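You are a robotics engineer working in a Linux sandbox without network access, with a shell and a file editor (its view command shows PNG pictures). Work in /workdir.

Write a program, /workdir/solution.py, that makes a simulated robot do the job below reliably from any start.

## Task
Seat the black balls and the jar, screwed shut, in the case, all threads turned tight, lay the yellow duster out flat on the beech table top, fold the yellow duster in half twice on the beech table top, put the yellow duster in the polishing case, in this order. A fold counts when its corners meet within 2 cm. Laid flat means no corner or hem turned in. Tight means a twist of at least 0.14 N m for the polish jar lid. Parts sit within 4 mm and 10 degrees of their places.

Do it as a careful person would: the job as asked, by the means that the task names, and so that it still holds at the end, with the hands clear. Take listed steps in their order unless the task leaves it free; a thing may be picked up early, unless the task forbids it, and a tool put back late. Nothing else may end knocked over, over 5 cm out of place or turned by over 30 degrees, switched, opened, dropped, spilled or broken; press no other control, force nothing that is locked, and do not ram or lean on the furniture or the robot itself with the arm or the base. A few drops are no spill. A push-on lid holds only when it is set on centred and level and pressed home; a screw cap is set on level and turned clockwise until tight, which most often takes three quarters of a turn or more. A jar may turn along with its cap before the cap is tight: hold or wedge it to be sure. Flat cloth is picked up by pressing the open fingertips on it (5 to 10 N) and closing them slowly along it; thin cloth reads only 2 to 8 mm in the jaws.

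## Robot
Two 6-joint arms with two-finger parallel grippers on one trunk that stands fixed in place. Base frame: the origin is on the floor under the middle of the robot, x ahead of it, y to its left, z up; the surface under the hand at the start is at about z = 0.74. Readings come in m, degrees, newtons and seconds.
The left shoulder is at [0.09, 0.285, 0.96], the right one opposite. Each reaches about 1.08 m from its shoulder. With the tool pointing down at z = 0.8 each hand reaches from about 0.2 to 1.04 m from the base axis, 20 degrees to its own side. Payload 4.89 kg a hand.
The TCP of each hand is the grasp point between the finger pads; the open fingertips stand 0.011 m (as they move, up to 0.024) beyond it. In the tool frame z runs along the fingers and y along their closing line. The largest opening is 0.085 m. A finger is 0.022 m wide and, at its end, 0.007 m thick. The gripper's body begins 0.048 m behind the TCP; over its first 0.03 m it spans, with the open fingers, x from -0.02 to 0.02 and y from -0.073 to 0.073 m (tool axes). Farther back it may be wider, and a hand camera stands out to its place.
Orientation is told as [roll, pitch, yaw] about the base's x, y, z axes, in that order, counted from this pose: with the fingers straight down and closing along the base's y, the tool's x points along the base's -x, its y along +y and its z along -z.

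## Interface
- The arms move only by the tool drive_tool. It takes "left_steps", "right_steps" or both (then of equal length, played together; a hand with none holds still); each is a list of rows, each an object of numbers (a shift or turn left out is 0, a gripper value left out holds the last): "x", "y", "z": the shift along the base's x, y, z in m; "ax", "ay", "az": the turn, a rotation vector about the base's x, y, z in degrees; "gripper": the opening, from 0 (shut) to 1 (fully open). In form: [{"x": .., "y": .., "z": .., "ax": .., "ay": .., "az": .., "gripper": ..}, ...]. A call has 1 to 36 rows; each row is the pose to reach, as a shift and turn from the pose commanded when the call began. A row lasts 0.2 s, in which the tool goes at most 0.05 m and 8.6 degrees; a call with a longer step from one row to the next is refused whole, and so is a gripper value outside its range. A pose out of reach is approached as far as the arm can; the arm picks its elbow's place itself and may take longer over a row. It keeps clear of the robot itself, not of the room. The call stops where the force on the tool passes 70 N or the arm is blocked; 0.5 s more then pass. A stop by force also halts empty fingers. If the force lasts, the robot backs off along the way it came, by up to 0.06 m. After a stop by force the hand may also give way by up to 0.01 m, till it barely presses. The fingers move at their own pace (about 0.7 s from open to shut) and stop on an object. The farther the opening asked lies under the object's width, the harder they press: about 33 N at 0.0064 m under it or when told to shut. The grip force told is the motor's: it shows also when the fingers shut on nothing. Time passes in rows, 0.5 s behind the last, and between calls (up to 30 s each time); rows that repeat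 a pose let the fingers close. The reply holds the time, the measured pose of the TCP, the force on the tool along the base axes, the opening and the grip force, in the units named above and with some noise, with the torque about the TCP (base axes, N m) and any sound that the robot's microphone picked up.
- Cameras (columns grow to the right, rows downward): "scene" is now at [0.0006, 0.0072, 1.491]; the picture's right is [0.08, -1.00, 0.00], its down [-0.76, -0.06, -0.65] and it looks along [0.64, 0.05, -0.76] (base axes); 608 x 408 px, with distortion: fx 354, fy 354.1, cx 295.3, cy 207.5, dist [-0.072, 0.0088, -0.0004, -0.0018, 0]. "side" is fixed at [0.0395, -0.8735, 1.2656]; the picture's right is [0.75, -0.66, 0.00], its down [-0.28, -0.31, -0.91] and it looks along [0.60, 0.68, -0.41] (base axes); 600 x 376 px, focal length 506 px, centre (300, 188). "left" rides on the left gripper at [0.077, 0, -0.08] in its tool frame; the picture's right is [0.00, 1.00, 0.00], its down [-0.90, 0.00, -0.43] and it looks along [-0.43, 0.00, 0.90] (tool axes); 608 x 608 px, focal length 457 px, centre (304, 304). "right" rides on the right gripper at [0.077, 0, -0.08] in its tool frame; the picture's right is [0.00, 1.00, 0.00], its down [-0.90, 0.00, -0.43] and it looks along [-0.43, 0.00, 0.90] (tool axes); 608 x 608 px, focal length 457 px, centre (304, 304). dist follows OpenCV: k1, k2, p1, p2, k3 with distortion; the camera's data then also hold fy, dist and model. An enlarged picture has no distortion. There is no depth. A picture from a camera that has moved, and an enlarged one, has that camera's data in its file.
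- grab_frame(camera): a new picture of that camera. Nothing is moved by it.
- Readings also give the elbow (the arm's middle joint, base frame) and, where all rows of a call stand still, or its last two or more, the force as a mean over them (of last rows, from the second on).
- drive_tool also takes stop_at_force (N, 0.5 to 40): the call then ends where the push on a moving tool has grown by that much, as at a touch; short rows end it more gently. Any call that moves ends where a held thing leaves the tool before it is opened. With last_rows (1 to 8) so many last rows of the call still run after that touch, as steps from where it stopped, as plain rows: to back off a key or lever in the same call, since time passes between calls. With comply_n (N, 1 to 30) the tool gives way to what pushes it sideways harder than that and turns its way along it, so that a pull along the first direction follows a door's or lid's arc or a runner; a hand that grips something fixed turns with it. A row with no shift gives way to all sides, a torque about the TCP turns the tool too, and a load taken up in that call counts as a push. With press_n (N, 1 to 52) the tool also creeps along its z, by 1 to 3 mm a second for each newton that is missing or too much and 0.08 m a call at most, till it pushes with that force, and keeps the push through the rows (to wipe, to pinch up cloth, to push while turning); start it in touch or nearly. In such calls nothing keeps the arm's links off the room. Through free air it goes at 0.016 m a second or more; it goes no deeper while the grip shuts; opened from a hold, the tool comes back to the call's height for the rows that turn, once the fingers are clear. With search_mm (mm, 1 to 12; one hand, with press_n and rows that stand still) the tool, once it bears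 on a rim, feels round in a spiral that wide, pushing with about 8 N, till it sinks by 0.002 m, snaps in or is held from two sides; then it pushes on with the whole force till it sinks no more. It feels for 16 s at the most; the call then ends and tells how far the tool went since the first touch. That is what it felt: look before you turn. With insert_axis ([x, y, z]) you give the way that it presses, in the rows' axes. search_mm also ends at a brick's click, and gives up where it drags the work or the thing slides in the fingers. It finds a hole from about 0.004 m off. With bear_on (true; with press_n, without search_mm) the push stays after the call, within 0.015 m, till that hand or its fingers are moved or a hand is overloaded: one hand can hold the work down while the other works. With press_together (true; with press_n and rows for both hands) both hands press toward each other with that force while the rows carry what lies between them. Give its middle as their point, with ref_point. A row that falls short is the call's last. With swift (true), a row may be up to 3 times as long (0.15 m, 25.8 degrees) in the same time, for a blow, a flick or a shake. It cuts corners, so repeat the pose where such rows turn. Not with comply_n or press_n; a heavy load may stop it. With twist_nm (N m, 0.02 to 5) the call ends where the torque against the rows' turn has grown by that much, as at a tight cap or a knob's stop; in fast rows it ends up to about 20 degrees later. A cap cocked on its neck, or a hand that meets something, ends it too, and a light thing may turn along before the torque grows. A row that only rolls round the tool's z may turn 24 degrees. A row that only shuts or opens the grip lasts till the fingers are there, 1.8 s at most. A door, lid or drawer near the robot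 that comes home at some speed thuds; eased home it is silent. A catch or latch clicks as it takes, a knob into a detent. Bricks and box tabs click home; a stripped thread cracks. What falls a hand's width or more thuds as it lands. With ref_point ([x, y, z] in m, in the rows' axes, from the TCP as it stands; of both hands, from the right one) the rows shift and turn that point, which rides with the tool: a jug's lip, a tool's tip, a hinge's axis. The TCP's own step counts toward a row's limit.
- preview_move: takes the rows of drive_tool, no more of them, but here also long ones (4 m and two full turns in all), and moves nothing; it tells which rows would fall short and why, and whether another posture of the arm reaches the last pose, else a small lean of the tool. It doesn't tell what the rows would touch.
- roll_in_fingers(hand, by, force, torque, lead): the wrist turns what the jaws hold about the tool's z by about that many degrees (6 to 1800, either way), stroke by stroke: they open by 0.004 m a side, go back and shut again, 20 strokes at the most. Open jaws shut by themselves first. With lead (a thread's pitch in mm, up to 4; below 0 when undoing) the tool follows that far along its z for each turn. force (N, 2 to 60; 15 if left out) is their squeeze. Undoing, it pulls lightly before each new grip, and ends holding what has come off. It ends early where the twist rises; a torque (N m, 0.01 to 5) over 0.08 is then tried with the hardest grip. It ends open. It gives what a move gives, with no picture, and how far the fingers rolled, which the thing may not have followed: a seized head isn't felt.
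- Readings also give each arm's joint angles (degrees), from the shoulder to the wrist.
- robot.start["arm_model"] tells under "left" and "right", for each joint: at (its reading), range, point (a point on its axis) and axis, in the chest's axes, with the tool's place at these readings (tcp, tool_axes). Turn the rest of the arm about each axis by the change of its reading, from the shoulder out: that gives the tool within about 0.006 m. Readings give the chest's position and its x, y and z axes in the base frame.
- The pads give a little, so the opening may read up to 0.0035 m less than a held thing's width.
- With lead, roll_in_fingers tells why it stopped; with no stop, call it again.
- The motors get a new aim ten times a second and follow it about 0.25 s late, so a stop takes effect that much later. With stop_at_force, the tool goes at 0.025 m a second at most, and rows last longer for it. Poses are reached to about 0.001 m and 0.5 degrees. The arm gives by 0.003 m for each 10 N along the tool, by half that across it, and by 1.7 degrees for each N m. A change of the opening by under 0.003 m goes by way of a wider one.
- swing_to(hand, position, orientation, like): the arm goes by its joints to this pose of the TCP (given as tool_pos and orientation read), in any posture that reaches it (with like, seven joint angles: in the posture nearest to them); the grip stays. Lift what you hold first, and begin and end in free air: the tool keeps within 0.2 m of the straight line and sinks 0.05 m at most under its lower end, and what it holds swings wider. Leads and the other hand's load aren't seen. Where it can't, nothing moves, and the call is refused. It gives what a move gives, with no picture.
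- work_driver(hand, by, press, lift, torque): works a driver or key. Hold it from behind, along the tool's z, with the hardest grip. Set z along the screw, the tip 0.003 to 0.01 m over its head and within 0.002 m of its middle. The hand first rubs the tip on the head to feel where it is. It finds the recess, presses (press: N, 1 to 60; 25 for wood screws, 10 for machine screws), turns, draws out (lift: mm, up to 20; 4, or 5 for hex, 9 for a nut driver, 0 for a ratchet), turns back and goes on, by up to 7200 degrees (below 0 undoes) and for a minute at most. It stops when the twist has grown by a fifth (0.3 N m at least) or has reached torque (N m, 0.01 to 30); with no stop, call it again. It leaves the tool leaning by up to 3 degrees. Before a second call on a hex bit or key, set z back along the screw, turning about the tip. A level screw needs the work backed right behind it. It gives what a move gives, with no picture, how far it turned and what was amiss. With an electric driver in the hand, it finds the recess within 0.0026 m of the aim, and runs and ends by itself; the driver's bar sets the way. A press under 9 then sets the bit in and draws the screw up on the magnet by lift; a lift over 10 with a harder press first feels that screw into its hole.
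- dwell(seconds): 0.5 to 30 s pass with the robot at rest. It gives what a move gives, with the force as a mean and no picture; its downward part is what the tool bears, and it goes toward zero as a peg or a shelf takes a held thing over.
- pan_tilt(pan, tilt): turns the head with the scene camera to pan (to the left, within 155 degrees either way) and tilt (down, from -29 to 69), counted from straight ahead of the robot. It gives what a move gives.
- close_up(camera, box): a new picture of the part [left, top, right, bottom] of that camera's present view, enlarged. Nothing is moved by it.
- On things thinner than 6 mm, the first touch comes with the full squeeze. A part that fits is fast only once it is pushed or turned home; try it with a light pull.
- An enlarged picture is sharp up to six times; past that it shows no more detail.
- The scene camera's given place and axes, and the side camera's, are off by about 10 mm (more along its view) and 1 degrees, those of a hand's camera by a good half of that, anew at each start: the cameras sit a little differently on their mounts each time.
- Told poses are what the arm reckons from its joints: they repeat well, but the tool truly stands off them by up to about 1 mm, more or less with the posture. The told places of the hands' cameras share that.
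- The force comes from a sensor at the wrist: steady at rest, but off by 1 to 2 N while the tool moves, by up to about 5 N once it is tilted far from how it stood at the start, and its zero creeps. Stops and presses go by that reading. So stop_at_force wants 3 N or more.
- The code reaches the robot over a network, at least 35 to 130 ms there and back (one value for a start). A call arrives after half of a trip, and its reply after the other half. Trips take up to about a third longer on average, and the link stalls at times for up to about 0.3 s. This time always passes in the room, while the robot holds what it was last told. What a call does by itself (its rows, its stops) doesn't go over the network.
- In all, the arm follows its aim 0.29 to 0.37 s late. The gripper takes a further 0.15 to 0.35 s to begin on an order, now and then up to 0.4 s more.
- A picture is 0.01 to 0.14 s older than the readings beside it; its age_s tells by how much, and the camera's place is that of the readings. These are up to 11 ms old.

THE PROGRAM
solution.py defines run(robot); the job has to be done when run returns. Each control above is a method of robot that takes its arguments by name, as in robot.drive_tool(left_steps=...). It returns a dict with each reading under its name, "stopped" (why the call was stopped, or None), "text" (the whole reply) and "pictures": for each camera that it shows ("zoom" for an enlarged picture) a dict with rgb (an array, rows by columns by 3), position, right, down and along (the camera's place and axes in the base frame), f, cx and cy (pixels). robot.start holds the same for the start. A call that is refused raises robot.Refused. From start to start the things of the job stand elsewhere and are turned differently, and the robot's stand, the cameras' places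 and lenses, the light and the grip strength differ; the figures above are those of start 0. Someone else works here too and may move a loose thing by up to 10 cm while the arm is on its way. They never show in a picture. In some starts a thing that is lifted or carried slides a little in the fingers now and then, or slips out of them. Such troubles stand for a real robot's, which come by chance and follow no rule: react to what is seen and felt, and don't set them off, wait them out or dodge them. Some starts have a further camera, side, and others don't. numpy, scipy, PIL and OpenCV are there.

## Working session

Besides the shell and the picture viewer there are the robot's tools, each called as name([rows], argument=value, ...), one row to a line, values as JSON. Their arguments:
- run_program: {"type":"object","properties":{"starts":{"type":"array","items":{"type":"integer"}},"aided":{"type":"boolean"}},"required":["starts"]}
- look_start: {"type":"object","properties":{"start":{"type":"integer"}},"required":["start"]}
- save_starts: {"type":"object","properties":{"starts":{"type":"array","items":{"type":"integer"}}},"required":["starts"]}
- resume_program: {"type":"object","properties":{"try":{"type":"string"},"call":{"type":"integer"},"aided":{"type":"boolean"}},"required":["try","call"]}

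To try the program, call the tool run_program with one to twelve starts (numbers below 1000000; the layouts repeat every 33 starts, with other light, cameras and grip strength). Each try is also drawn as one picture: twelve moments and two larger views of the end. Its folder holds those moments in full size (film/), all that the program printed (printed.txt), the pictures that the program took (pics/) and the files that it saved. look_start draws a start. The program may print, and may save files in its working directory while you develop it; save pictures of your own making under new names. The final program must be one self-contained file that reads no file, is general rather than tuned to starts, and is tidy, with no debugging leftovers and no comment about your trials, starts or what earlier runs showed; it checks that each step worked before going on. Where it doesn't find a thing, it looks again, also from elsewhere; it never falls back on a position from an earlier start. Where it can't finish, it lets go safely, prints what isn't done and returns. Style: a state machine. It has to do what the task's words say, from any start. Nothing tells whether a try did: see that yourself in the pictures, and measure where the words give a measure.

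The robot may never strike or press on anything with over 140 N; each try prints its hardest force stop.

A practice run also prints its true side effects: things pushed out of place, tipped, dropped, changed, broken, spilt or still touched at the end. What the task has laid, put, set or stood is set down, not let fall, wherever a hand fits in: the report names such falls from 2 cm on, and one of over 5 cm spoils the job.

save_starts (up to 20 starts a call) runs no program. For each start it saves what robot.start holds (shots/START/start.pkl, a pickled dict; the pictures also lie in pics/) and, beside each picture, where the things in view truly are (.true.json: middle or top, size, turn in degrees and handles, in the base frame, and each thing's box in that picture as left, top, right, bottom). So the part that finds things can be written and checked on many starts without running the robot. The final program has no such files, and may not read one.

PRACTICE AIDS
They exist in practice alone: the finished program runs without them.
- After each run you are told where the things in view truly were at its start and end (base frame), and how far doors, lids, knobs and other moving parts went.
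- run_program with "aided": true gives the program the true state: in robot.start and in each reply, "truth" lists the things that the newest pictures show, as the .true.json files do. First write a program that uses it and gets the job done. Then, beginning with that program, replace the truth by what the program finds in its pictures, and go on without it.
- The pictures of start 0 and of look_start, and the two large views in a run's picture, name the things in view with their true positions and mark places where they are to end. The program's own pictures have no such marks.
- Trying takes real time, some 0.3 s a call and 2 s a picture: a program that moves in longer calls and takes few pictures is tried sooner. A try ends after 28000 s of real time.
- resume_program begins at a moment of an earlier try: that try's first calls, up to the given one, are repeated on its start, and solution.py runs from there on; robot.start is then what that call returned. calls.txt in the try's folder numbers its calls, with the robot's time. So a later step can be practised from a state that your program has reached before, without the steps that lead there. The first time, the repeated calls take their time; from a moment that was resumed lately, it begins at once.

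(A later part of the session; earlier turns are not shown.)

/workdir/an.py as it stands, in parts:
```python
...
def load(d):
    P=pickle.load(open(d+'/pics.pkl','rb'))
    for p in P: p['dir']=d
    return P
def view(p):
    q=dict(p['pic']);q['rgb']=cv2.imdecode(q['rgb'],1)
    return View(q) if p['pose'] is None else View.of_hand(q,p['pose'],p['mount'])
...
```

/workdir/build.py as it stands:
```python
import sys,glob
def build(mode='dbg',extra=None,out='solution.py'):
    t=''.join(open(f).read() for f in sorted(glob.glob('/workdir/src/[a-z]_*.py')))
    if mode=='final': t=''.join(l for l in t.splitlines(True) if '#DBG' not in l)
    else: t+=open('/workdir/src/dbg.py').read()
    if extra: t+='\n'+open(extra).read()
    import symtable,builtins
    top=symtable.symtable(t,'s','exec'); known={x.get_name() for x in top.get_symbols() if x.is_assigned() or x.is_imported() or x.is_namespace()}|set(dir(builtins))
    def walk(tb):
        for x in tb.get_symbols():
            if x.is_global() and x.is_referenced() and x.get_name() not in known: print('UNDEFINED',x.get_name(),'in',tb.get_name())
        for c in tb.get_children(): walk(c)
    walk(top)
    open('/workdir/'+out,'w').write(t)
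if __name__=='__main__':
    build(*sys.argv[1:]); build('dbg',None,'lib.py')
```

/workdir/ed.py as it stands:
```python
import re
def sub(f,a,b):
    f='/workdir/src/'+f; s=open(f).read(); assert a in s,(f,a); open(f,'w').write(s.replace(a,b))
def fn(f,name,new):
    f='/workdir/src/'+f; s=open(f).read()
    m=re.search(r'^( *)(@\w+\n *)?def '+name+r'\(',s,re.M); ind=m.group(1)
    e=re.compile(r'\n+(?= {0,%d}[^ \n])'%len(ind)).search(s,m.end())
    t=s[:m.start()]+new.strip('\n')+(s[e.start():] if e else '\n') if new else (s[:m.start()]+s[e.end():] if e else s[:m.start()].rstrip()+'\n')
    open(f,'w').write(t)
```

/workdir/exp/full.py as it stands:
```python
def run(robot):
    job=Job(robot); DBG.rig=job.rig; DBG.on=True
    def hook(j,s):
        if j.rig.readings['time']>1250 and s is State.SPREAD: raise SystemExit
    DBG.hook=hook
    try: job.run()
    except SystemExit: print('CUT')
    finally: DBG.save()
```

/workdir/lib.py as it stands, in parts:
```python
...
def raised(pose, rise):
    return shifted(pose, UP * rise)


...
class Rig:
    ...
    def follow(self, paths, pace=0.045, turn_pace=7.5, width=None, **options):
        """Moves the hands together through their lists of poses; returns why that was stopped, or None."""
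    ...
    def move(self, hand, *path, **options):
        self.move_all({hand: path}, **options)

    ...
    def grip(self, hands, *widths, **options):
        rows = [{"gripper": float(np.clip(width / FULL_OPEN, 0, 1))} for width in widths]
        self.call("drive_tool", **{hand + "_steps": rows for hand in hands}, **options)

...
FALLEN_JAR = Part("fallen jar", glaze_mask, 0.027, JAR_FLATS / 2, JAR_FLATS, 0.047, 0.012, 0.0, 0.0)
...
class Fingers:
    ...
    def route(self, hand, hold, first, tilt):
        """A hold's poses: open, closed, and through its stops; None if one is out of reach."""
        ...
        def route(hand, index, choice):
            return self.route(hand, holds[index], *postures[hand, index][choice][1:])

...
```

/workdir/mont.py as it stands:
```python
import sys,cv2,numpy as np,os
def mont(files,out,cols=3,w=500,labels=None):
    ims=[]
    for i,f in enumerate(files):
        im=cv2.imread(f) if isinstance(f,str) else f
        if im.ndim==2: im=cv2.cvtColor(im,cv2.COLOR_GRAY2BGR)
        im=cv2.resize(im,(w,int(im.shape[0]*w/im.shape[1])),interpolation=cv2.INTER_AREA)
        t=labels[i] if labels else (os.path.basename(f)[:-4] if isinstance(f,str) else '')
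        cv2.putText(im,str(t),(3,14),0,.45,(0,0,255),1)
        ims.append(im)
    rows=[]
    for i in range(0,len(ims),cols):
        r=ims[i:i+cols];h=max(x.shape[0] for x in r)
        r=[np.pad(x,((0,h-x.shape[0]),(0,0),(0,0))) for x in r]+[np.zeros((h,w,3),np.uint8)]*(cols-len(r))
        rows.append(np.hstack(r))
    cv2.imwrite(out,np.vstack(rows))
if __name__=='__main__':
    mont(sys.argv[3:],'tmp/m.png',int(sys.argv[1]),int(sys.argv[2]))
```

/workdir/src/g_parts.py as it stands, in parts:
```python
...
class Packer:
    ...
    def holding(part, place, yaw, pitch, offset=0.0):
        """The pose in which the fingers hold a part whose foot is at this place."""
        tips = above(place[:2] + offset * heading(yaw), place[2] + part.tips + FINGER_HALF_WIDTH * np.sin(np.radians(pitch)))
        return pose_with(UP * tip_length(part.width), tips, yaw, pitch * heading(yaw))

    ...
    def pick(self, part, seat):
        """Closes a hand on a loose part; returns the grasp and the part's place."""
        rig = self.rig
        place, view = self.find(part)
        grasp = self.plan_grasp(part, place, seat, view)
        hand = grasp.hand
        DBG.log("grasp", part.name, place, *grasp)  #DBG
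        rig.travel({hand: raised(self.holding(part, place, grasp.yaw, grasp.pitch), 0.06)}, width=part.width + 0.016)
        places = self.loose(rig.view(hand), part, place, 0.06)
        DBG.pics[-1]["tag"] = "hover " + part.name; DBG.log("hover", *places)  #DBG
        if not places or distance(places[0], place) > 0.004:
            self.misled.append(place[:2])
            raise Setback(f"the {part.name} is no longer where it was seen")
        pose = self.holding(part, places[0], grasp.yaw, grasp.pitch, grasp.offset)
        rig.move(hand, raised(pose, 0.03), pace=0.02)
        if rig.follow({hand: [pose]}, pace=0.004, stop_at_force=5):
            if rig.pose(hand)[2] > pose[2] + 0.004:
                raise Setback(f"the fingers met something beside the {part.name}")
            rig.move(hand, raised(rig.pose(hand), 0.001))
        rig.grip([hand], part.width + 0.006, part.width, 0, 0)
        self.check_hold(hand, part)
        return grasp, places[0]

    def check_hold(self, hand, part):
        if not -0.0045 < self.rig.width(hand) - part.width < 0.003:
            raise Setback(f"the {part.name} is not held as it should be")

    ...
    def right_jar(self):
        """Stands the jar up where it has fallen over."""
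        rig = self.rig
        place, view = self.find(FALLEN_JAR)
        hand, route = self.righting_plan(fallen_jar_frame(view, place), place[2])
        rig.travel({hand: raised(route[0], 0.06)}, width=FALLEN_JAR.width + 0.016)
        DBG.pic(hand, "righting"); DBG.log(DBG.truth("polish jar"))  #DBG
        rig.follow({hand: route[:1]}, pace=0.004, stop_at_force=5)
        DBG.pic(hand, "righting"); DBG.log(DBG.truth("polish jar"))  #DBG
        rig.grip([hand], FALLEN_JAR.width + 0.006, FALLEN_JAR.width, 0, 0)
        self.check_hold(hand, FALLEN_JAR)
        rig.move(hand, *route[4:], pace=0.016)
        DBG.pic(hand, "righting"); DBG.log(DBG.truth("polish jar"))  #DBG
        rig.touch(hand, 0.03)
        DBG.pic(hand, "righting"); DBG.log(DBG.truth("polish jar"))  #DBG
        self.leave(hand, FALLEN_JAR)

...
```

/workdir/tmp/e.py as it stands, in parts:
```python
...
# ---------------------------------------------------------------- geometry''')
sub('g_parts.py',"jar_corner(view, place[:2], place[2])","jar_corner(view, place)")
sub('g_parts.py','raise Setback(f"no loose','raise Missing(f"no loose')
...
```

resume_program(try="044_start150", call=94, aided=true)

```text
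start 150: the program ran to its end; ended at 196 s after 31 calls; force stops 0; side effects: none; picture: runs/057_start150/film.png
truly, at the start (base frame, m): polish jar middle [0.603, -0.259, 0.763], turned -174.0 degrees; black ball middle [0.745, -0.132, 0.746], turned 20.0 degrees; black ball middle [0.605, -0.196, 0.746], turned -118.0 degrees; polish jar lid middle [0.712, -0.494, 0.746], turned 35.0 degrees; yellow duster middle [0.696, 0.377, 0.762], its own corners [[0.704, 0.39, 0.741], [0.729, 0.297, 0.741], [0.664, 0.344, 0.787], [0.67, 0.509, 0.741]], 20% lying open; beech table top top [0.843, 0.03, 0.74], turned 90.0 degrees; polishing case top [0.779, -0.285, 0.745], turned -90.0 degrees; ball rest middle [0.617, -0.368, 0.744], turned 0.0 degrees; polishing case middle [0.813, -0.285, 0.75], turned -90.0 degrees
truly, at the end (base frame, m): polish jar middle [0.634, -0.202, 0.763], turned -173.0 degrees; black ball middle [0.905, -0.215, 0.762], turned 7.0 degrees; black ball middle [0.905, -0.355, 0.762], turned -134.0 degrees; polish jar lid middle [0.712, -0.494, 0.746], turned 35.0 degrees; yellow duster middle [0.696, 0.377, 0.762], its own corners [[0.704, 0.39, 0.741], [0.729, 0.297, 0.741], [0.664, 0.344, 0.787], [0.67, 0.509, 0.741]], 20% lying open; beech table top top [0.843, 0.03, 0.74], turned 90.0 degrees; polishing case top [0.779, -0.285, 0.745], turned -90.0 degrees; polishing case middle [0.813, -0.285, 0.75], turned -90.0 degrees; ball rest middle [0.617, -0.368, 0.744], turned 0.0 degrees
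the fallen jar is not held as it should be
[{'name': 'polish jar', 'centre': [0.634, -0.202, 0.763], 'size': [0.042, 0.047, 0.045], 'yaw': -173.0, 'tilt': 0, 'foot_top_z': [0.74, 0.785]}]
```

```bash
cd /workdir; sed 's/l \[0.52.*Tz [-0-9.]* r/r/' runs/057_start150/log.txt | grep -v 'dwell\|grab' | cut -c1-250; cat > tmp/x.py <<'E'
from an import *
P=load('runs/057_start150')
mont([view(p).rgb[...,::-1].copy() for p in P],'tmp/m.png',5,300,[str(p['n']) for p in P])
E
python3 - < tmp/x.py
```

```text
#1 t149.5   . drive_tool {'left_steps': 8, 'right_steps': 8} r [0.5885, -0.2524, 1.0452] [3.9, 0.3, 0.2] w 0.0851 g 0.0000 F [-0.2, -0.6, -0.2] Tz 0.0100 
#4 t153.1   . drive_tool {'left_steps': 6, 'right_steps': 6} r [0.6258, -0.2589, 0.9097] [2.8, -0.1, -0.3] w 0.0851 g 0.0000 F [-0.3, 0.2, -0.2] Tz 0.0100 
#7 t157.4   . drive_tool {'left_steps': 7, 'right_steps': 7} r [0.6163, -0.2571, 0.8319] [-11.9, 27.3, -5.5] w 0.0634 g 0.1000 F [1.5, 0.8, -0.9] Tz -0.0400 
#8 t157.4 TRUE righting [[0.704, 0.39, 0.741], [0.729, 0.297, 0.741], [0.664, 0.344, 0.787], [0.67, 0.509, 0.741]] open 0.2000 top 0.8050 {}
#8 t157.4 [{'name': 'polish jar', 'centre': [0.628, -0.202, 0.761], 'size': [0.042, 0.047, 0.045], 'yaw': -12.0, 'tilt': 90, 'foot_top_z': [0.74, 0.782]}]
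#9 t160.8   . drive_tool {'right_steps': 16, 'stop_at_force': 5} r [0.6161, -0.2573, 0.7946] [-11.9, 27.4, -5.5] w 0.0634 g 0.1000 F [1.8, 0.6, 0.1] Tz -0.0600 stopped in row 13 (right hand): the force on the tool changed by as much as was asked; the
#10 t160.8 TRUE righting [[0.704, 0.39, 0.741], [0.729, 0.297, 0.741], [0.664, 0.344, 0.787], [0.67, 0.509, 0.741]] open 0.2000 top 0.8050 {}
#10 t160.8 [{'name': 'polish jar', 'centre': [0.628, -0.202, 0.761], 'size': [0.042, 0.047, 0.045], 'yaw': -56.0, 'tilt': 90, 'foot_top_z': [0.74, 0.782]}]
#11 t163.7   . drive_tool {'right_steps': 4} r [0.616, -0.2573, 0.7946] [-11.9, 27.2, -5.5] w 0.0000 g 35.6000 F [1.8, 0.8, -0.7] Tz -0.0500 
#12 t165.8   . drive_tool {'right_steps': 3} r [0.6161, -0.2576, 0.7964] [-11.9, 27.2, -5.5] w 0.0158 g 0.0000 F [1.3, 0.4, -1.1] Tz -0.0100 
#13 t167.2   . drive_tool {'right_steps': 3} r [0.6162, -0.2576, 0.8397] [-11.9, 27.2, -5.5] w 0.0158 g 0.2000 F [1.9, 0.5, -1.5] Tz -0.0500 
#14 t169.6   . drive_tool {'left_steps': 7, 'right_steps': 7} r [0.6262, -0.2588, 0.9104] [2.7, 0.4, -0.3] w 0.0851 g 0.0000 F [-0.6, -0.4, -0.4] Tz 0.0000 
#17 t174.1   . drive_tool {'left_steps': 6, 'right_steps': 6} r [0.6277, -0.2015, 0.8322] [6.5, 27.4, 3.1] w 0.0634 g 0.2000 F [1.8, 0.8, -0.6] Tz -0.0100 
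#18 t174.1 TRUE righting [[0.704, 0.39, 0.741], [0.729, 0.297, 0.741], [0.664, 0.344, 0.787], [0.67, 0.509, 0.741]] open 0.2000 top 0.8050 {}
#18 t174.1 [{'name': 'polish jar', 'centre': [0.628, -0.202, 0.761], 'size': [0.042, 0.047, 0.045], 'yaw': 8.0, 'tilt': 90, 'foot_top_z': [0.74, 0.782]}]
#19 t178.3   . drive_tool {'right_steps': 16, 'stop_at_force': 5} r [0.6286, -0.2021, 0.772] [6.9, 27.7, 3.4] w 0.0634 g 0.1000 F [1.9, 0.7, -1.0] Tz -0.0100 
#20 t178.3 TRUE righting [[0.704, 0.39, 0.741], [0.729, 0.297, 0.741], [0.664, 0.344, 0.787], [0.67, 0.509, 0.741]] open 0.2000 top 0.8050 {}
#20 t178.3 [{'name': 'polish jar', 'centre': [0.628, -0.202, 0.761], 'size': [0.042, 0.047, 0.045], 'yaw': 8.0, 'tilt': 90, 'foot_top_z': [0.74, 0.782]}]
#21 t181.1   . drive_tool {'right_steps': 4} r [0.6286, -0.2021, 0.7721] [6.9, 27.7, 3.2] w 0.0472 g 42.2000 F [2.1, 1.0, -0.8] Tz -0.0100 
#22 t185.5   . drive_tool {'right_steps': 18} r [0.6442, -0.2004, 0.776] [6.7, -57.4, -6.6] w 0.0472 g 42.2000 F [-3.3, -1.5, 2.8] Tz -0.1400 
#23 t185.5 TRUE righting [[0.704, 0.39, 0.741], [0.729, 0.297, 0.741], [0.664, 0.344, 0.787], [0.67, 0.509, 0.741]] open 0.2000 top 0.8050 {}
#23 t185.5 [{'name': 'polish jar', 'centre': [0.633, -0.202, 0.776], 'size': [0.042, 0.047, 0.045], 'yaw': -173.0, 'tilt': 4, 'foot_top_z': [0.752, 0.8]}]
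#24 t187.7   . drive_tool {'right_steps': 11, 'stop_at_force': 4.0} r [0.6444, -0.2003, 0.7644] [6.7, -57.5, -6.7] w 0.0472 g 41.6000 F [-3.5, -1.3, 4.7] Tz -0.1300 stopped in row 7 (right hand): the force on the tool changed by as much as was asked;
#25 t187.7 TRUE righting [[0.704, 0.39, 0.741], [0.729, 0.297, 0.741], [0.664, 0.344, 0.787], [0.67, 0.509, 0.741]] open 0.2000 top 0.8050 {}
#25 t187.7 [{'name': 'polish jar', 'centre': [0.633, -0.202, 0.764], 'size': [0.042, 0.047, 0.045], 'yaw': -173.0, 'tilt': 4, 'foot_top_z': [0.74, 0.788]}]
#26 t189.8   . drive_tool {'right_steps': 2} r [0.6444, -0.2003, 0.7642] [6.7, -57.5, -6.7] w 0.0611 g 0.1000 F [-3.5, -1.3, 3.3] Tz -0.1400 
#27 t191.2   . drive_tool {'right_steps': 3} r [0.6442, -0.2003, 0.8045] [6.7, -57.4, -6.7] w 0.0611 g 0.1000 F [-2.8, -1.1, 2.5] Tz -0.1300 
#28 t194.2   . drive_tool {'left_steps': 11, 'right_steps': 11} r [0.8954, -0.286, 0.9105] [0.1, 0.1, 0.0] w 0.0851 g 0.1000 F [-0.4, -0.2, 0.1] Tz 0.0000 
#30 t195.3 case [0.8129, -0.2845] -0.3064 0.6212
#30 t195.3 real seconds 56.3545 cpu 2.7620
```

View /workdir/tmp/m.png

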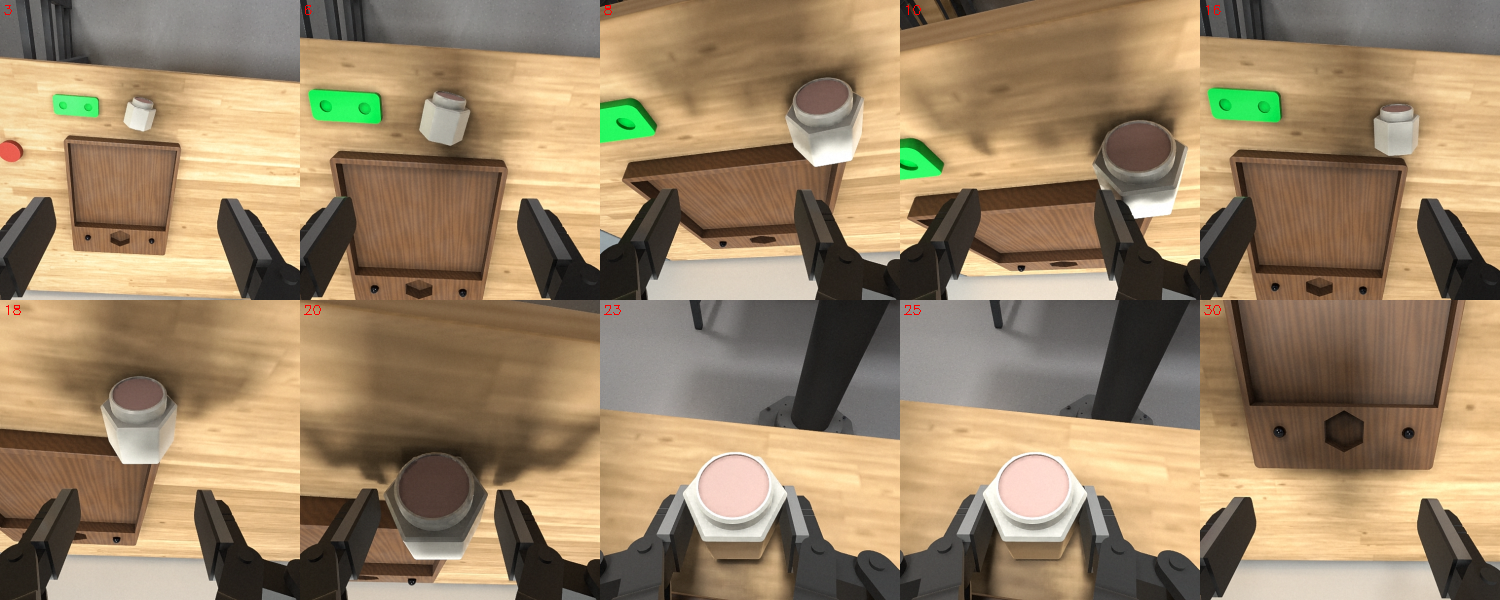

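```bash
cd /workdir && sed -i '/"righting"/d' src/g_parts.py && python3 - <<'E'
from ed import *
sub('g_parts.py','''        pose = self.holding(part, places[0], grasp.yaw, grasp.pitch, grasp.offset)
        rig.move(hand, raised(pose, 0.03), pace=0.02)
''','''        self.close_on(hand, part, self.holding(part, places[0], grasp.yaw, grasp.pitch, grasp.offset))
        return grasp, places[0]

    def close_on(self, hand, part, pose):
        """Lowers the open fingers round a part, feeling for what is in their way, and shuts them."""
        rig = self.rig
        rig.move(hand, raised(pose, 0.03), pace=0.02)
''')
sub('g_parts.py','''        self.check_hold(hand, part)
        return grasp, places[0]
''','''        self.check_hold(hand, part)
''')
sub('g_parts.py','''        rig.follow({hand: route[:1]}, pace=0.004, stop_at_force=5)
        rig.grip([hand], FALLEN_JAR.width + 0.006, FALLEN_JAR.width, 0, 0)
        self.check_hold(hand, FALLEN_JAR)
''','''        self.close_on(hand, FALLEN_JAR, route[0])
''')
E
sed -i 's/>1250/>1150/' exp/full.py; python3 build.py dbg exp/full.py; rm -rf old/src_0345; cp -r src old/src_0350
```

```text
(no output)
```

run_program(starts=[198,200,202,205,208,211,214,217,220,223,226,229], aided=true)

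```text
start 198: the program ran to its end; ended at 1175 s after 502 calls; force stops 0; side effects: none; picture: runs/058_start198/film.png
truly, at the start (base frame, m): polish jar middle [0.613, -0.04, 0.763], turned 111.0 degrees; polish jar lid middle [0.529, -0.025, 0.746], turned -83.0 degrees; yellow duster middle [0.62, 0.368, 0.761], its own corners [[0.603, 0.38, 0.742], [0.622, 0.272, 0.741], [0.582, 0.434, 0.767], [0.62, 0.468, 0.741]], 19% lying open; beech table top top [0.743, 0.08, 0.74], turned 90.0 degrees; polishing case top [0.679, -0.235, 0.745], turned -90.0 degrees; polishing case middle [0.713, -0.235, 0.75], turned -90.0 degrees; ball rest middle [0.517, -0.318, 0.744], turned 0.0 degrees; light switch rocker middle [1.034, 0.55, 1.143], turned to 7.0 degrees (shut -7.0, open 7.0)
truly, at the end (base frame, m): polish jar middle [0.806, -0.235, 0.767], turned 88.0 degrees; black ball middle [0.806, -0.305, 0.762], turned -87.0 degrees; polish jar lid middle [0.806, -0.235, 0.788], turned 168.0 degrees; yellow duster middle [0.643, 0.126, 0.742], its own corners [[0.785, -0.008, 0.741], [0.515, -0.022, 0.741], [0.49, 0.259, 0.746], [0.774, 0.285, 0.743]], 95% lying open; beech table top top [0.743, 0.08, 0.74], turned 90.0 degrees; polishing case top [0.68, -0.235, 0.745], turned -90.0 degrees; ball rest middle [0.517, -0.318, 0.744], turned 0.0 degrees
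truly, parts that move: light switch rocker turns from -7 (shut) to 7 (open) degrees: 7 at the start, 7 to 7 on the way, 7 at the end
Setback in laying the duster flat: the fingers have no hold of the duster
CUT

start 200: the program ran to its end; ended at 1159 s after 539 calls; force stops 0; side effects: none; picture: runs/058_start200/film.png
truly, at the start (base frame, m): polish jar middle [0.652, 0.035, 0.763], turned -136.0 degrees; black ball middle [0.548, -0.361, 0.746], turned 118.0 degrees; black ball middle [0.534, -0.095, 0.746], turned 177.0 degrees; polish jar lid middle [0.577, -0.165, 0.746], turned -103.0 degrees; yellow duster middle [0.786, 0.46, 0.76], its own corners [[0.779, 0.459, 0.741], [0.811, 0.339, 0.751], [0.754, 0.451, 0.801], [0.797, 0.587, 0.741]], 24% lying open; beech table top top [0.793, 0.13, 0.74], turned 90.0 degrees; polishing case top [0.729, -0.185, 0.745], turned -90.0 degrees; ball rest middle [0.567, -0.268, 0.744], turned 0.0 degrees; polishing case middle [0.763, -0.185, 0.75], turned -90.0 degrees
truly, at the end (base frame, m): polish jar middle [0.856, -0.186, 0.767], turned -152.0 degrees; black ball middle [0.856, -0.255, 0.762], turned 134.0 degrees; black ball middle [0.856, -0.116, 0.762], turned 162.0 degrees; polish jar lid middle [0.856, -0.186, 0.788], turned 168.0 degrees; yellow duster middle [0.742, 0.256, 0.752], its own corners [[0.823, 0.233, 0.754], [0.629, 0.175, 0.741], [0.639, 0.203, 0.741], [0.807, 0.286, 0.741]], 35% lying open; beech table top top [0.793, 0.13, 0.74], turned 90.0 degrees; polishing case top [0.73, -0.185, 0.745], turned -90.0 degrees; ball rest middle [0.567, -0.268, 0.744], turned 0.0 degrees
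truly, parts that move: light switch rocker turns from -7 (shut) to 7 (open) degrees: 7 at the start, 7 to 7 on the way, 7 at the end
Setback in seating the jar: the jar is no longer where it was seen
Setback in laying the duster flat: the fingers have no hold of the duster
Setback in laying the duster flat: the fingers have no hold of the duster
CUT

start 202: the program ran to its end; ended at 726 s after 361 calls; force stops 0; side effects: none; picture: runs/058_start202/film.png
truly, at the start (base frame, m): polish jar middle [0.598, -0.414, 0.763], turned -132.0 degrees; black ball middle [0.524, -0.089, 0.746], turned 78.0 degrees; black ball middle [0.668, -0.42, 0.746], turned 67.0 degrees; polish jar lid middle [0.566, -0.218, 0.746], turned -69.0 degrees; yellow duster middle [0.774, 0.408, 0.76], its own corners [[0.772, 0.415, 0.741], [0.726, 0.313, 0.741], [0.751, 0.429, 0.785], [0.846, 0.535, 0.741]], 23% lying open; beech table top top [0.793, 0.08, 0.74], turned 90.0 degrees; polishing case top [0.729, -0.235, 0.745], turned -90.0 degrees; ball rest middle [0.567, -0.318, 0.744], turned 0.0 degrees; polishing case middle [0.763, -0.235, 0.75], turned -90.0 degrees
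truly, at the end (base frame, m): polish jar middle [0.856, -0.235, 0.767], turned -92.0 degrees; black ball middle [0.857, -0.305, 0.762], turned 65.0 degrees; black ball middle [0.857, -0.165, 0.762], turned 82.0 degrees; polish jar lid middle [0.856, -0.235, 0.788], turned -142.0 degrees; yellow duster middle [0.732, -0.232, 0.754], its own corners [[0.649, -0.191, 0.75], [0.649, -0.192, 0.747], [0.646, -0.183, 0.746], [0.657, -0.183, 0.75]], 21% lying open; beech table top top [0.793, 0.08, 0.74], turned 90.0 degrees; polishing case top [0.73, -0.235, 0.745], turned -90.0 degrees; ball rest middle [0.567, -0.318, 0.744], turned 0.0 degrees
truly, parts that move: light switch rocker turns from -7 (shut) to 7 (open) degrees: 7 at the start, 7 to 7 on the way, 7 at the end
Setback in seating the jar: the jar slid in the fingers
The job is done.

start 205: the program ran to its end; ended at 874 s after 403 calls; force stops 0; side effects: none; picture: runs/058_start205/film.png
truly, at the start (base frame, m): polish jar middle [0.464, -0.13, 0.762], turned 63.0 degrees; black ball middle [0.507, -0.438, 0.746], turned -16.0 degrees; black ball middle [0.533, -0.221, 0.746], turned 129.0 degrees; polish jar lid middle [0.666, -0.063, 0.746], turned 150.0 degrees; yellow duster middle [0.69, 0.392, 0.757], its own corners [[0.688, 0.4, 0.741], [0.64, 0.299, 0.742], [0.712, 0.32, 0.741], [0.771, 0.489, 0.741]], 28% lying open; beech table top top [0.743, 0.03, 0.74], turned 90.0 degrees; polishing case top [0.679, -0.285, 0.745], turned -90.0 degrees; ball rest middle [0.517, -0.368, 0.744], turned 0.0 degrees; polishing case middle [0.713, -0.285, 0.75], turned -90.0 degrees; light switch rocker middle [1.034, 0.5, 1.143], turned to 7.0 degrees (shut -7.0, open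 7.0)
truly, at the end (base frame, m): polish jar middle [0.806, -0.285, 0.767], turned 29.0 degrees; black ball middle [0.806, -0.355, 0.762], turned 75.0 degrees; black ball middle [0.807, -0.215, 0.762], turned 128.0 degrees; polish jar lid middle [0.806, -0.285, 0.788], turned 61.0 degrees; yellow duster middle [0.682, -0.286, 0.751], its own corners [[0.597, -0.231, 0.746], [0.597, -0.236, 0.747], [0.596, -0.232, 0.747], [0.607, -0.231, 0.749]], 24% lying open; beech table top top [0.743, 0.03, 0.74], turned 90.0 degrees; polishing case top [0.68, -0.285, 0.745], turned -90.0 degrees; ball rest middle [0.517, -0.368, 0.744], turned 0.0 degrees
truly, parts that move: light switch rocker turns from -7 (shut) to 7 (open) degrees: 7 at the start, 7 to 7 on the way, 7 at the end
Setback in screwing the jar shut: the lid slid in the fingers
The job is done.

start 208: the program ran to its end; ended at 832 s after 463 calls; force stops 160, the hardest at 102 N; side effects: polish cloth is still touched; picture: runs/058_start208/film.png
truly, at the start (base frame, m): polish jar middle [0.475, -0.491, 0.763], turned -69.0 degrees; black ball middle [0.233, -0.771, 0.746], turned -24.0 degrees; black ball middle [0.163, -0.674, 0.746], turned -86.0 degrees; polish jar lid middle [0.335, -0.531, 0.746], turned -160.0 degrees; yellow duster middle [0.912, -0.26, 0.757], its own corners [[0.917, -0.239, 0.741], [0.84, -0.313, 0.741], [0.987, -0.338, 0.741], [0.978, -0.172, 0.741]], 29% lying open; beech table top top [0.688, -0.504, 0.74], turned 45.0 degrees; polishing case top [0.42, -0.682, 0.745], turned -135.0 degrees; ball rest middle [0.247, -0.626, 0.744], turned -45.0 degrees; polishing case middle [0.444, -0.706, 0.75], turned -135.0 degrees
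truly, at the end (base frame, m): polish jar middle [0.51, -0.771, 0.767], turned -76.0 degrees; black ball middle [0.558, -0.72, 0.762], turned 23.0 degrees; black ball middle [0.461, -0.822, 0.762], turned -47.0 degrees; polish jar lid middle [0.51, -0.771, 0.788], turned 115.0 degrees; yellow duster middle [0.336, -0.816, 0.955], its own corners [[0.405, -0.817, 0.888], [0.379, -0.795, 0.884], [0.37, -0.788, 0.89], [0.353, -0.759, 0.903]], 11% lying open; beech table top top [0.688, -0.504, 0.74], turned 45.0 degrees; polishing case top [0.419, -0.683, 0.745], turned -134.0 degrees; polishing case middle [0.444, -0.707, 0.75], turned -134.0 degrees; ball rest middle [0.247, -0.626, 0.744], turned -45.0 degrees
truly, parts that move: light switch rocker turns from -7 (shut) to 7 (open) degrees: 7 at the start, 7 to 7 on the way, 7 at the end
assed its limit at 80 N (the readings are from after the stop); the commanded pose is now the measured one
Setback in looking at the duster: stopped in row 4 (right hand): the force on the tool passed its limit at 79 N (the readings are from after the stop); the commanded pose is now the measured one
Setback in looking at the duster: stopped in row 4 (right hand): the force on the tool passed its limit at 80 N (the readings are from after the stop); the commanded pose is now the measured one
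Setback in looking at the duster: stopped in row 4 (right hand): the force on the tool passed its limit at 78 N (the readings are from after the stop); the commanded pose is now the measured one
Setback in looking at the duster: stopped in row 4 (right hand): the force on the tool passed its limit at 80 N (the readings are from after the stop); the commanded pose is now the measured one
Setback in looking at the duster: stopped in row 4 (right hand): the force on the tool passed its limit at 79 N (the readings are from after the stop); the commanded pose is now the measured one
Setback in looking at the duster: stopped in row 4 (right hand): the force on the tool passed its limit at 78 N (the readings are from after the stop); the commanded pose is now the measured one
Setback in looking at the duster: stopped in row 4 (right hand): the force on the tool passed its limit at 92 N (the readings are from after the stop); the commanded pose is now the measured one
Setback in looking at the duster: stopped in row 4 (right hand): the force on the tool passed its limit at 81 N (the readings are from after the stop); the commanded pose is now the measured one
Setback in looking at the duster: stopped in row 4 (right hand): the force on the tool passed its limit at 80 N (the readings are from after the stop); the commanded pose is now the measured one
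Setback in looking at the duster: stopped in row 4 (right hand): the force on the tool passed its limit at 80 N (the readings are from after the stop); the commanded pose is now the measured one
Setback in looking at the duster: stopped in row 4 (right hand): the force on the tool passed its limit at 80 N (the readings are from after the stop); the commanded pose is now the measured one
Setback in looking at the duster: stopped in row 4 (right hand): the force on the tool passed its limit at 90 N (the readings are from after the stop); the commanded pose is now the measured one
Not done: looking at the duster and what follows it.

start 211: the program ran to its end; ended at 808 s after 386 calls; force stops 0; side effects: none; picture: runs/058_start211/film.png
truly, at the start (base frame, m): polish jar middle [0.72, -0.207, 0.763], turned 113.0 degrees; black ball middle [0.641, -0.527, 0.751], turned 15.0 degrees; black ball middle [0.79, -0.267, 0.746], turned -19.0 degrees; polish jar lid middle [0.771, -0.66, 0.746], turned -78.0 degrees; yellow duster middle [0.789, 0.256, 0.757], its own corners [[0.81, 0.269, 0.741], [0.827, 0.171, 0.741], [0.787, 0.301, 0.779], [0.759, 0.404, 0.744]], 24% lying open; beech table top top [0.893, -0.12, 0.74], turned 90.0 degrees; polishing case top [0.829, -0.435, 0.745], turned -90.0 degrees; ball rest middle [0.642, -0.547, 0.744], turned 4.0 degrees
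truly, at the end (base frame, m): polish jar middle [0.956, -0.435, 0.767], turned 89.0 degrees; polish jar lid middle [0.956, -0.435, 0.788], turned -135.0 degrees; yellow duster middle [0.827, -0.437, 0.75], its own corners [[0.754, -0.376, 0.753], [0.751, -0.378, 0.753], [0.752, -0.373, 0.753], [0.754, -0.375, 0.751]], 23% lying open; beech table top top [0.893, -0.12, 0.74], turned 90.0 degrees; polishing case top [0.83, -0.435, 0.745], turned -90.0 degrees; ball rest middle [0.643, -0.547, 0.744], turned 4.0 degrees
truly, parts that move: light switch rocker turns from -7 (shut) to 7 (open) degrees: 7 at the start, 7 to 7 on the way, 7 at the end
The job is done.

start 214: the program ran to its end; ended at 599 s after 287 calls; force stops 0; side effects: none; picture: runs/058_start214/film.png
truly, at the start (base frame, m): polish jar middle [0.594, -0.186, 0.763], turned 154.0 degrees; black ball middle [0.734, -0.556, 0.746], turned 55.0 degrees; black ball middle [0.482, -0.317, 0.746], turned -28.0 degrees; polish jar lid middle [0.513, -0.612, 0.746], turned 136.0 degrees; yellow duster middle [0.67, 0.233, 0.757], its own corners [[0.694, 0.211, 0.741], [0.669, 0.116, 0.752], [0.613, 0.268, 0.743], [0.712, 0.352, 0.742]], 24% lying open; beech table top top [0.743, -0.07, 0.74], turned 90.0 degrees; polishing case top [0.679, -0.385, 0.745], turned -90.0 degrees; ball rest middle [0.517, -0.468, 0.744], turned 0.0 degrees; polishing case middle [0.713, -0.385, 0.75], turned -90.0 degrees
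truly, at the end (base frame, m): polish jar middle [0.806, -0.385, 0.767], turned 148.0 degrees; black ball middle [0.805, -0.315, 0.762], turned 85.0 degrees; black ball middle [0.807, -0.455, 0.762], turned -35.0 degrees; polish jar lid middle [0.806, -0.385, 0.788], turned 90.0 degrees; yellow duster middle [0.682, -0.382, 0.754], its own corners [[0.601, -0.33, 0.748], [0.602, -0.333, 0.747], [0.595, -0.332, 0.746], [0.599, -0.341, 0.746]], 23% lying open; beech table top top [0.743, -0.07, 0.74], turned 90.0 degrees; polishing case top [0.68, -0.385, 0.745], turned -90.0 degrees; ball rest middle [0.517, -0.468, 0.744], turned 0.0 degrees; polishing case middle [0.714, -0.385, 0.75], turned -90.0 degrees
truly, parts that move: light switch rocker turns from -7 (shut) to 7 (open) degrees: 7 at the start, 7 to 7 on the way, 7 at the end
The job is done.

start 217: the program ran to its end; ended at 710 s after 347 calls; force stops 0; side effects: none; picture: runs/058_start217/film.png
truly, at the start (base frame, m): polish jar middle [0.557, -0.103, 0.763], turned 0.0 degrees; polish jar lid middle [0.559, -0.474, 0.746], turned -26.0 degrees; yellow duster middle [0.683, 0.378, 0.756], its own corners [[0.704, 0.382, 0.741], [0.728, 0.29, 0.741], [0.626, 0.34, 0.747], [0.683, 0.527, 0.741]], 24% lying open; beech table top top [0.743, 0.03, 0.74], turned 90.0 degrees; polishing case top [0.679, -0.285, 0.745], turned -90.0 degrees; polishing case middle [0.713, -0.285, 0.75], turned -90.0 degrees; ball rest middle [0.517, -0.368, 0.744], turned 0.0 degrees; light switch rocker middle [1.034, 0.5, 1.143], turned to 7.0 degrees (shut -7.0, open 7.0)
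truly, at the end (base frame, m): polish jar middle [0.806, -0.285, 0.767], turned -31.0 degrees; polish jar lid middle [0.806, -0.285, 0.788], turned -89.0 degrees; yellow duster middle [0.679, -0.286, 0.749], its own corners [[0.599, -0.227, 0.749], [0.608, -0.227, 0.751], [0.601, -0.22, 0.746], [0.603, -0.223, 0.749]], 25% lying open; beech table top top [0.743, 0.03, 0.74], turned 90.0 degrees; polishing case top [0.68, -0.285, 0.745], turned -90.0 degrees; ball rest middle [0.517, -0.368, 0.744], turned 0.0 degrees; polishing case middle [0.714, -0.285, 0.75], turned -90.0 degrees
truly, parts that move: light switch rocker turns from -7 (shut) to 7 (open) degrees: 7 at the start, 7 to 7 on the way, 7 at the end
The job is done.

start 220: the program ran to its end; ended at 1221 s after 547 calls; force stops 0; side effects: none; picture: runs/058_start220/film.png
truly, at the start (base frame, m): polish jar middle [0.545, 0.034, 0.763], turned 63.0 degrees; black ball middle [0.551, -0.096, 0.746], turned 131.0 degrees; black ball middle [0.577, -0.43, 0.746], turned 176.0 degrees; polish jar lid middle [0.642, -0.042, 0.746], turned -125.0 degrees; yellow duster middle [0.745, 0.397, 0.762], its own corners [[0.74, 0.398, 0.741], [0.778, 0.299, 0.742], [0.693, 0.392, 0.746], [0.718, 0.502, 0.741]], 22% lying open; beech table top top [0.793, 0.08, 0.74], turned 90.0 degrees; polishing case top [0.729, -0.235, 0.745], turned -90.0 degrees; ball rest middle [0.567, -0.318, 0.744], turned 0.0 degrees; polishing case middle [0.763, -0.235, 0.75], turned -90.0 degrees
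truly, at the end (base frame, m): polish jar middle [0.855, -0.235, 0.767], turned 28.0 degrees; polish jar lid middle [0.855, -0.235, 0.788], turned 149.0 degrees; yellow duster middle [0.737, -0.228, 0.754], its own corners [[0.664, -0.165, 0.746], [0.662, -0.166, 0.746], [0.663, -0.172, 0.749], [0.661, -0.173, 0.748]], 22% lying open; beech table top top [0.793, 0.08, 0.74], turned 90.0 degrees; polishing case top [0.729, -0.235, 0.745], turned -90.0 degrees; ball rest middle [0.567, -0.318, 0.744], turned 0.0 degrees
truly, parts that move: light switch rocker turns from -7 (shut) to 7 (open) degrees: 7 at the start, 7 to 7 on the way, 7 at the end
Setback in laying the duster flat: the fingers have no hold of the duster
The job is done.

start 223: the program ran to its end; ended at 1172 s after 530 calls; force stops 0; side effects: none; picture: runs/058_start223/film.png
truly, at the start (base frame, m): polish jar middle [0.66, -0.321, 0.763], turned -50.0 degrees; black ball middle [0.784, -0.584, 0.746], turned 24.0 degrees; black ball middle [0.627, -0.415, 0.746], turned 43.0 degrees; polish jar lid middle [0.724, -0.526, 0.746], turned -69.0 degrees; yellow duster middle [0.857, 0.317, 0.758], its own corners [[0.868, 0.316, 0.74], [0.822, 0.234, 0.741], [0.933, 0.321, 0.776], [0.932, 0.442, 0.741]], 27% lying open; beech table top top [0.893, -0.02, 0.74], turned 90.0 degrees; polishing case top [0.829, -0.335, 0.745], turned -90.0 degrees; ball rest middle [0.667, -0.418, 0.744], turned 0.0 degrees; polishing case middle [0.863, -0.335, 0.75], turned -90.0 degrees
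truly, at the end (base frame, m): polish jar middle [0.957, -0.335, 0.767], turned -32.0 degrees; black ball middle [0.957, -0.265, 0.762], turned 99.0 degrees; black ball middle [0.956, -0.405, 0.762], turned 43.0 degrees; polish jar lid middle [0.957, -0.335, 0.788], turned -136.0 degrees; yellow duster middle [0.742, -0.025, 0.747], its own corners [[0.82, -0.171, 0.743], [0.878, 0.111, 0.748], [0.594, 0.06, 0.738], [0.624, -0.152, 0.75]], 74% lying open; beech table top top [0.893, -0.02, 0.74], turned 90.0 degrees; polishing case top [0.831, -0.334, 0.745], turned -90.0 degrees; ball rest middle [0.667, -0.418, 0.744], turned 0.0 degrees
truly, parts that move: light switch rocker turns from -7 (shut) to 7 (open) degrees: 7 at the start, 7 to 7 on the way, 7 at the end
CUT

start 226: the program ran to its end; ended at 1298 s after 573 calls; force stops 0; side effects: none; picture: runs/058_start226/film.png
truly, at the start (base frame, m): polish jar middle [0.609, -0.231, 0.763], turned -143.0 degrees; black ball middle [0.573, -0.294, 0.746], turned -9.0 degrees; black ball middle [0.645, -0.29, 0.746], turned -27.0 degrees; polish jar lid middle [0.715, -0.499, 0.746], turned -127.0 degrees; yellow duster middle [0.823, 0.329, 0.759], its own corners [[0.824, 0.334, 0.741], [0.801, 0.231, 0.741], [0.826, 0.288, 0.773], [0.865, 0.461, 0.741]], 23% lying open; beech table top top [0.843, 0.03, 0.74], turned 90.0 degrees; polishing case top [0.779, -0.285, 0.745], turned -90.0 degrees; ball rest middle [0.617, -0.368, 0.744], turned 0.0 degrees
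truly, at the end (base frame, m): polish jar middle [0.905, -0.284, 0.767], turned -152.0 degrees; black ball middle [0.905, -0.214, 0.762], turned -11.0 degrees; black ball middle [0.906, -0.354, 0.762], turned -25.0 degrees; polish jar lid middle [0.905, -0.284, 0.788], turned 167.0 degrees; yellow duster middle [0.781, -0.288, 0.75], its own corners [[0.702, -0.218, 0.746], [0.703, -0.224, 0.749], [0.697, -0.236, 0.75], [0.71, -0.233, 0.75]], 26% lying open; beech table top top [0.843, 0.03, 0.74], turned 90.0 degrees; polishing case top [0.779, -0.284, 0.745], turned -90.0 degrees; ball rest middle [0.617, -0.368, 0.744], turned 0.0 degrees
truly, parts that move: light switch rocker turns from -7 (shut) to 7 (open) degrees: 7 at the start, 7 to 7 on the way, 7 at the end
Setback in laying the duster flat: the fingers have no hold of the duster
Setback in laying the duster flat: the fingers have no hold of the duster
The job is done.

start 229: the program ran to its end; ended at 1182 s after 534 calls; force stops 0; side effects: none; picture: runs/058_start229/film.png
truly, at the start (base frame, m): polish jar middle [0.706, -0.131, 0.763], turned 15.0 degrees; black ball middle [0.685, -0.198, 0.746], turned -125.0 degrees; black ball middle [0.759, 0.073, 0.746], turned -46.0 degrees; polish jar lid middle [0.823, -0.358, 0.746], turned 70.0 degrees; yellow duster middle [0.896, 0.485, 0.76], its own corners [[0.929, 0.459, 0.741], [0.864, 0.374, 0.759], [0.867, 0.515, 0.79], [0.945, 0.629, 0.741]], 26% lying open; beech table top top [0.943, 0.13, 0.74], turned 90.0 degrees; polishing case top [0.879, -0.185, 0.745], turned -90.0 degrees; ball rest middle [0.717, -0.268, 0.744], turned 0.0 degrees; polishing case middle [0.913, -0.185, 0.75], turned -90.0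 degrees
truly, at the end (base frame, m): polish jar middle [1.005, -0.185, 0.767], turned -32.0 degrees; black ball middle [1.006, -0.115, 0.762], turned -91.0 degrees; black ball middle [1.005, -0.255, 0.762], turned -76.0 degrees; polish jar lid middle [1.005, -0.185, 0.788], turned 0.0 degrees; yellow duster middle [0.816, 0.129, 0.746], its own corners [[0.948, 0.001, 0.741], [0.94, 0.23, 0.741], [0.827, 0.195, 0.741], [0.707, 0.111, 0.74]], 60% lying open; beech table top top [0.943, 0.13, 0.74], turned 90.0 degrees; polishing case top [0.879, -0.185, 0.745], turned -90.0 degrees
truly, parts that move: light switch rocker turns from -7 (shut) to 7 (open) degrees: 7 at the start, 7 to 7 on the way, 7 at the end
Setback in seating the balls: the fingers met something beside the ball
Setback in laying the duster flat: the fingers have no hold of the duster
Setback in laying the duster flat: the fingers have no hold of the duster
CUT
```

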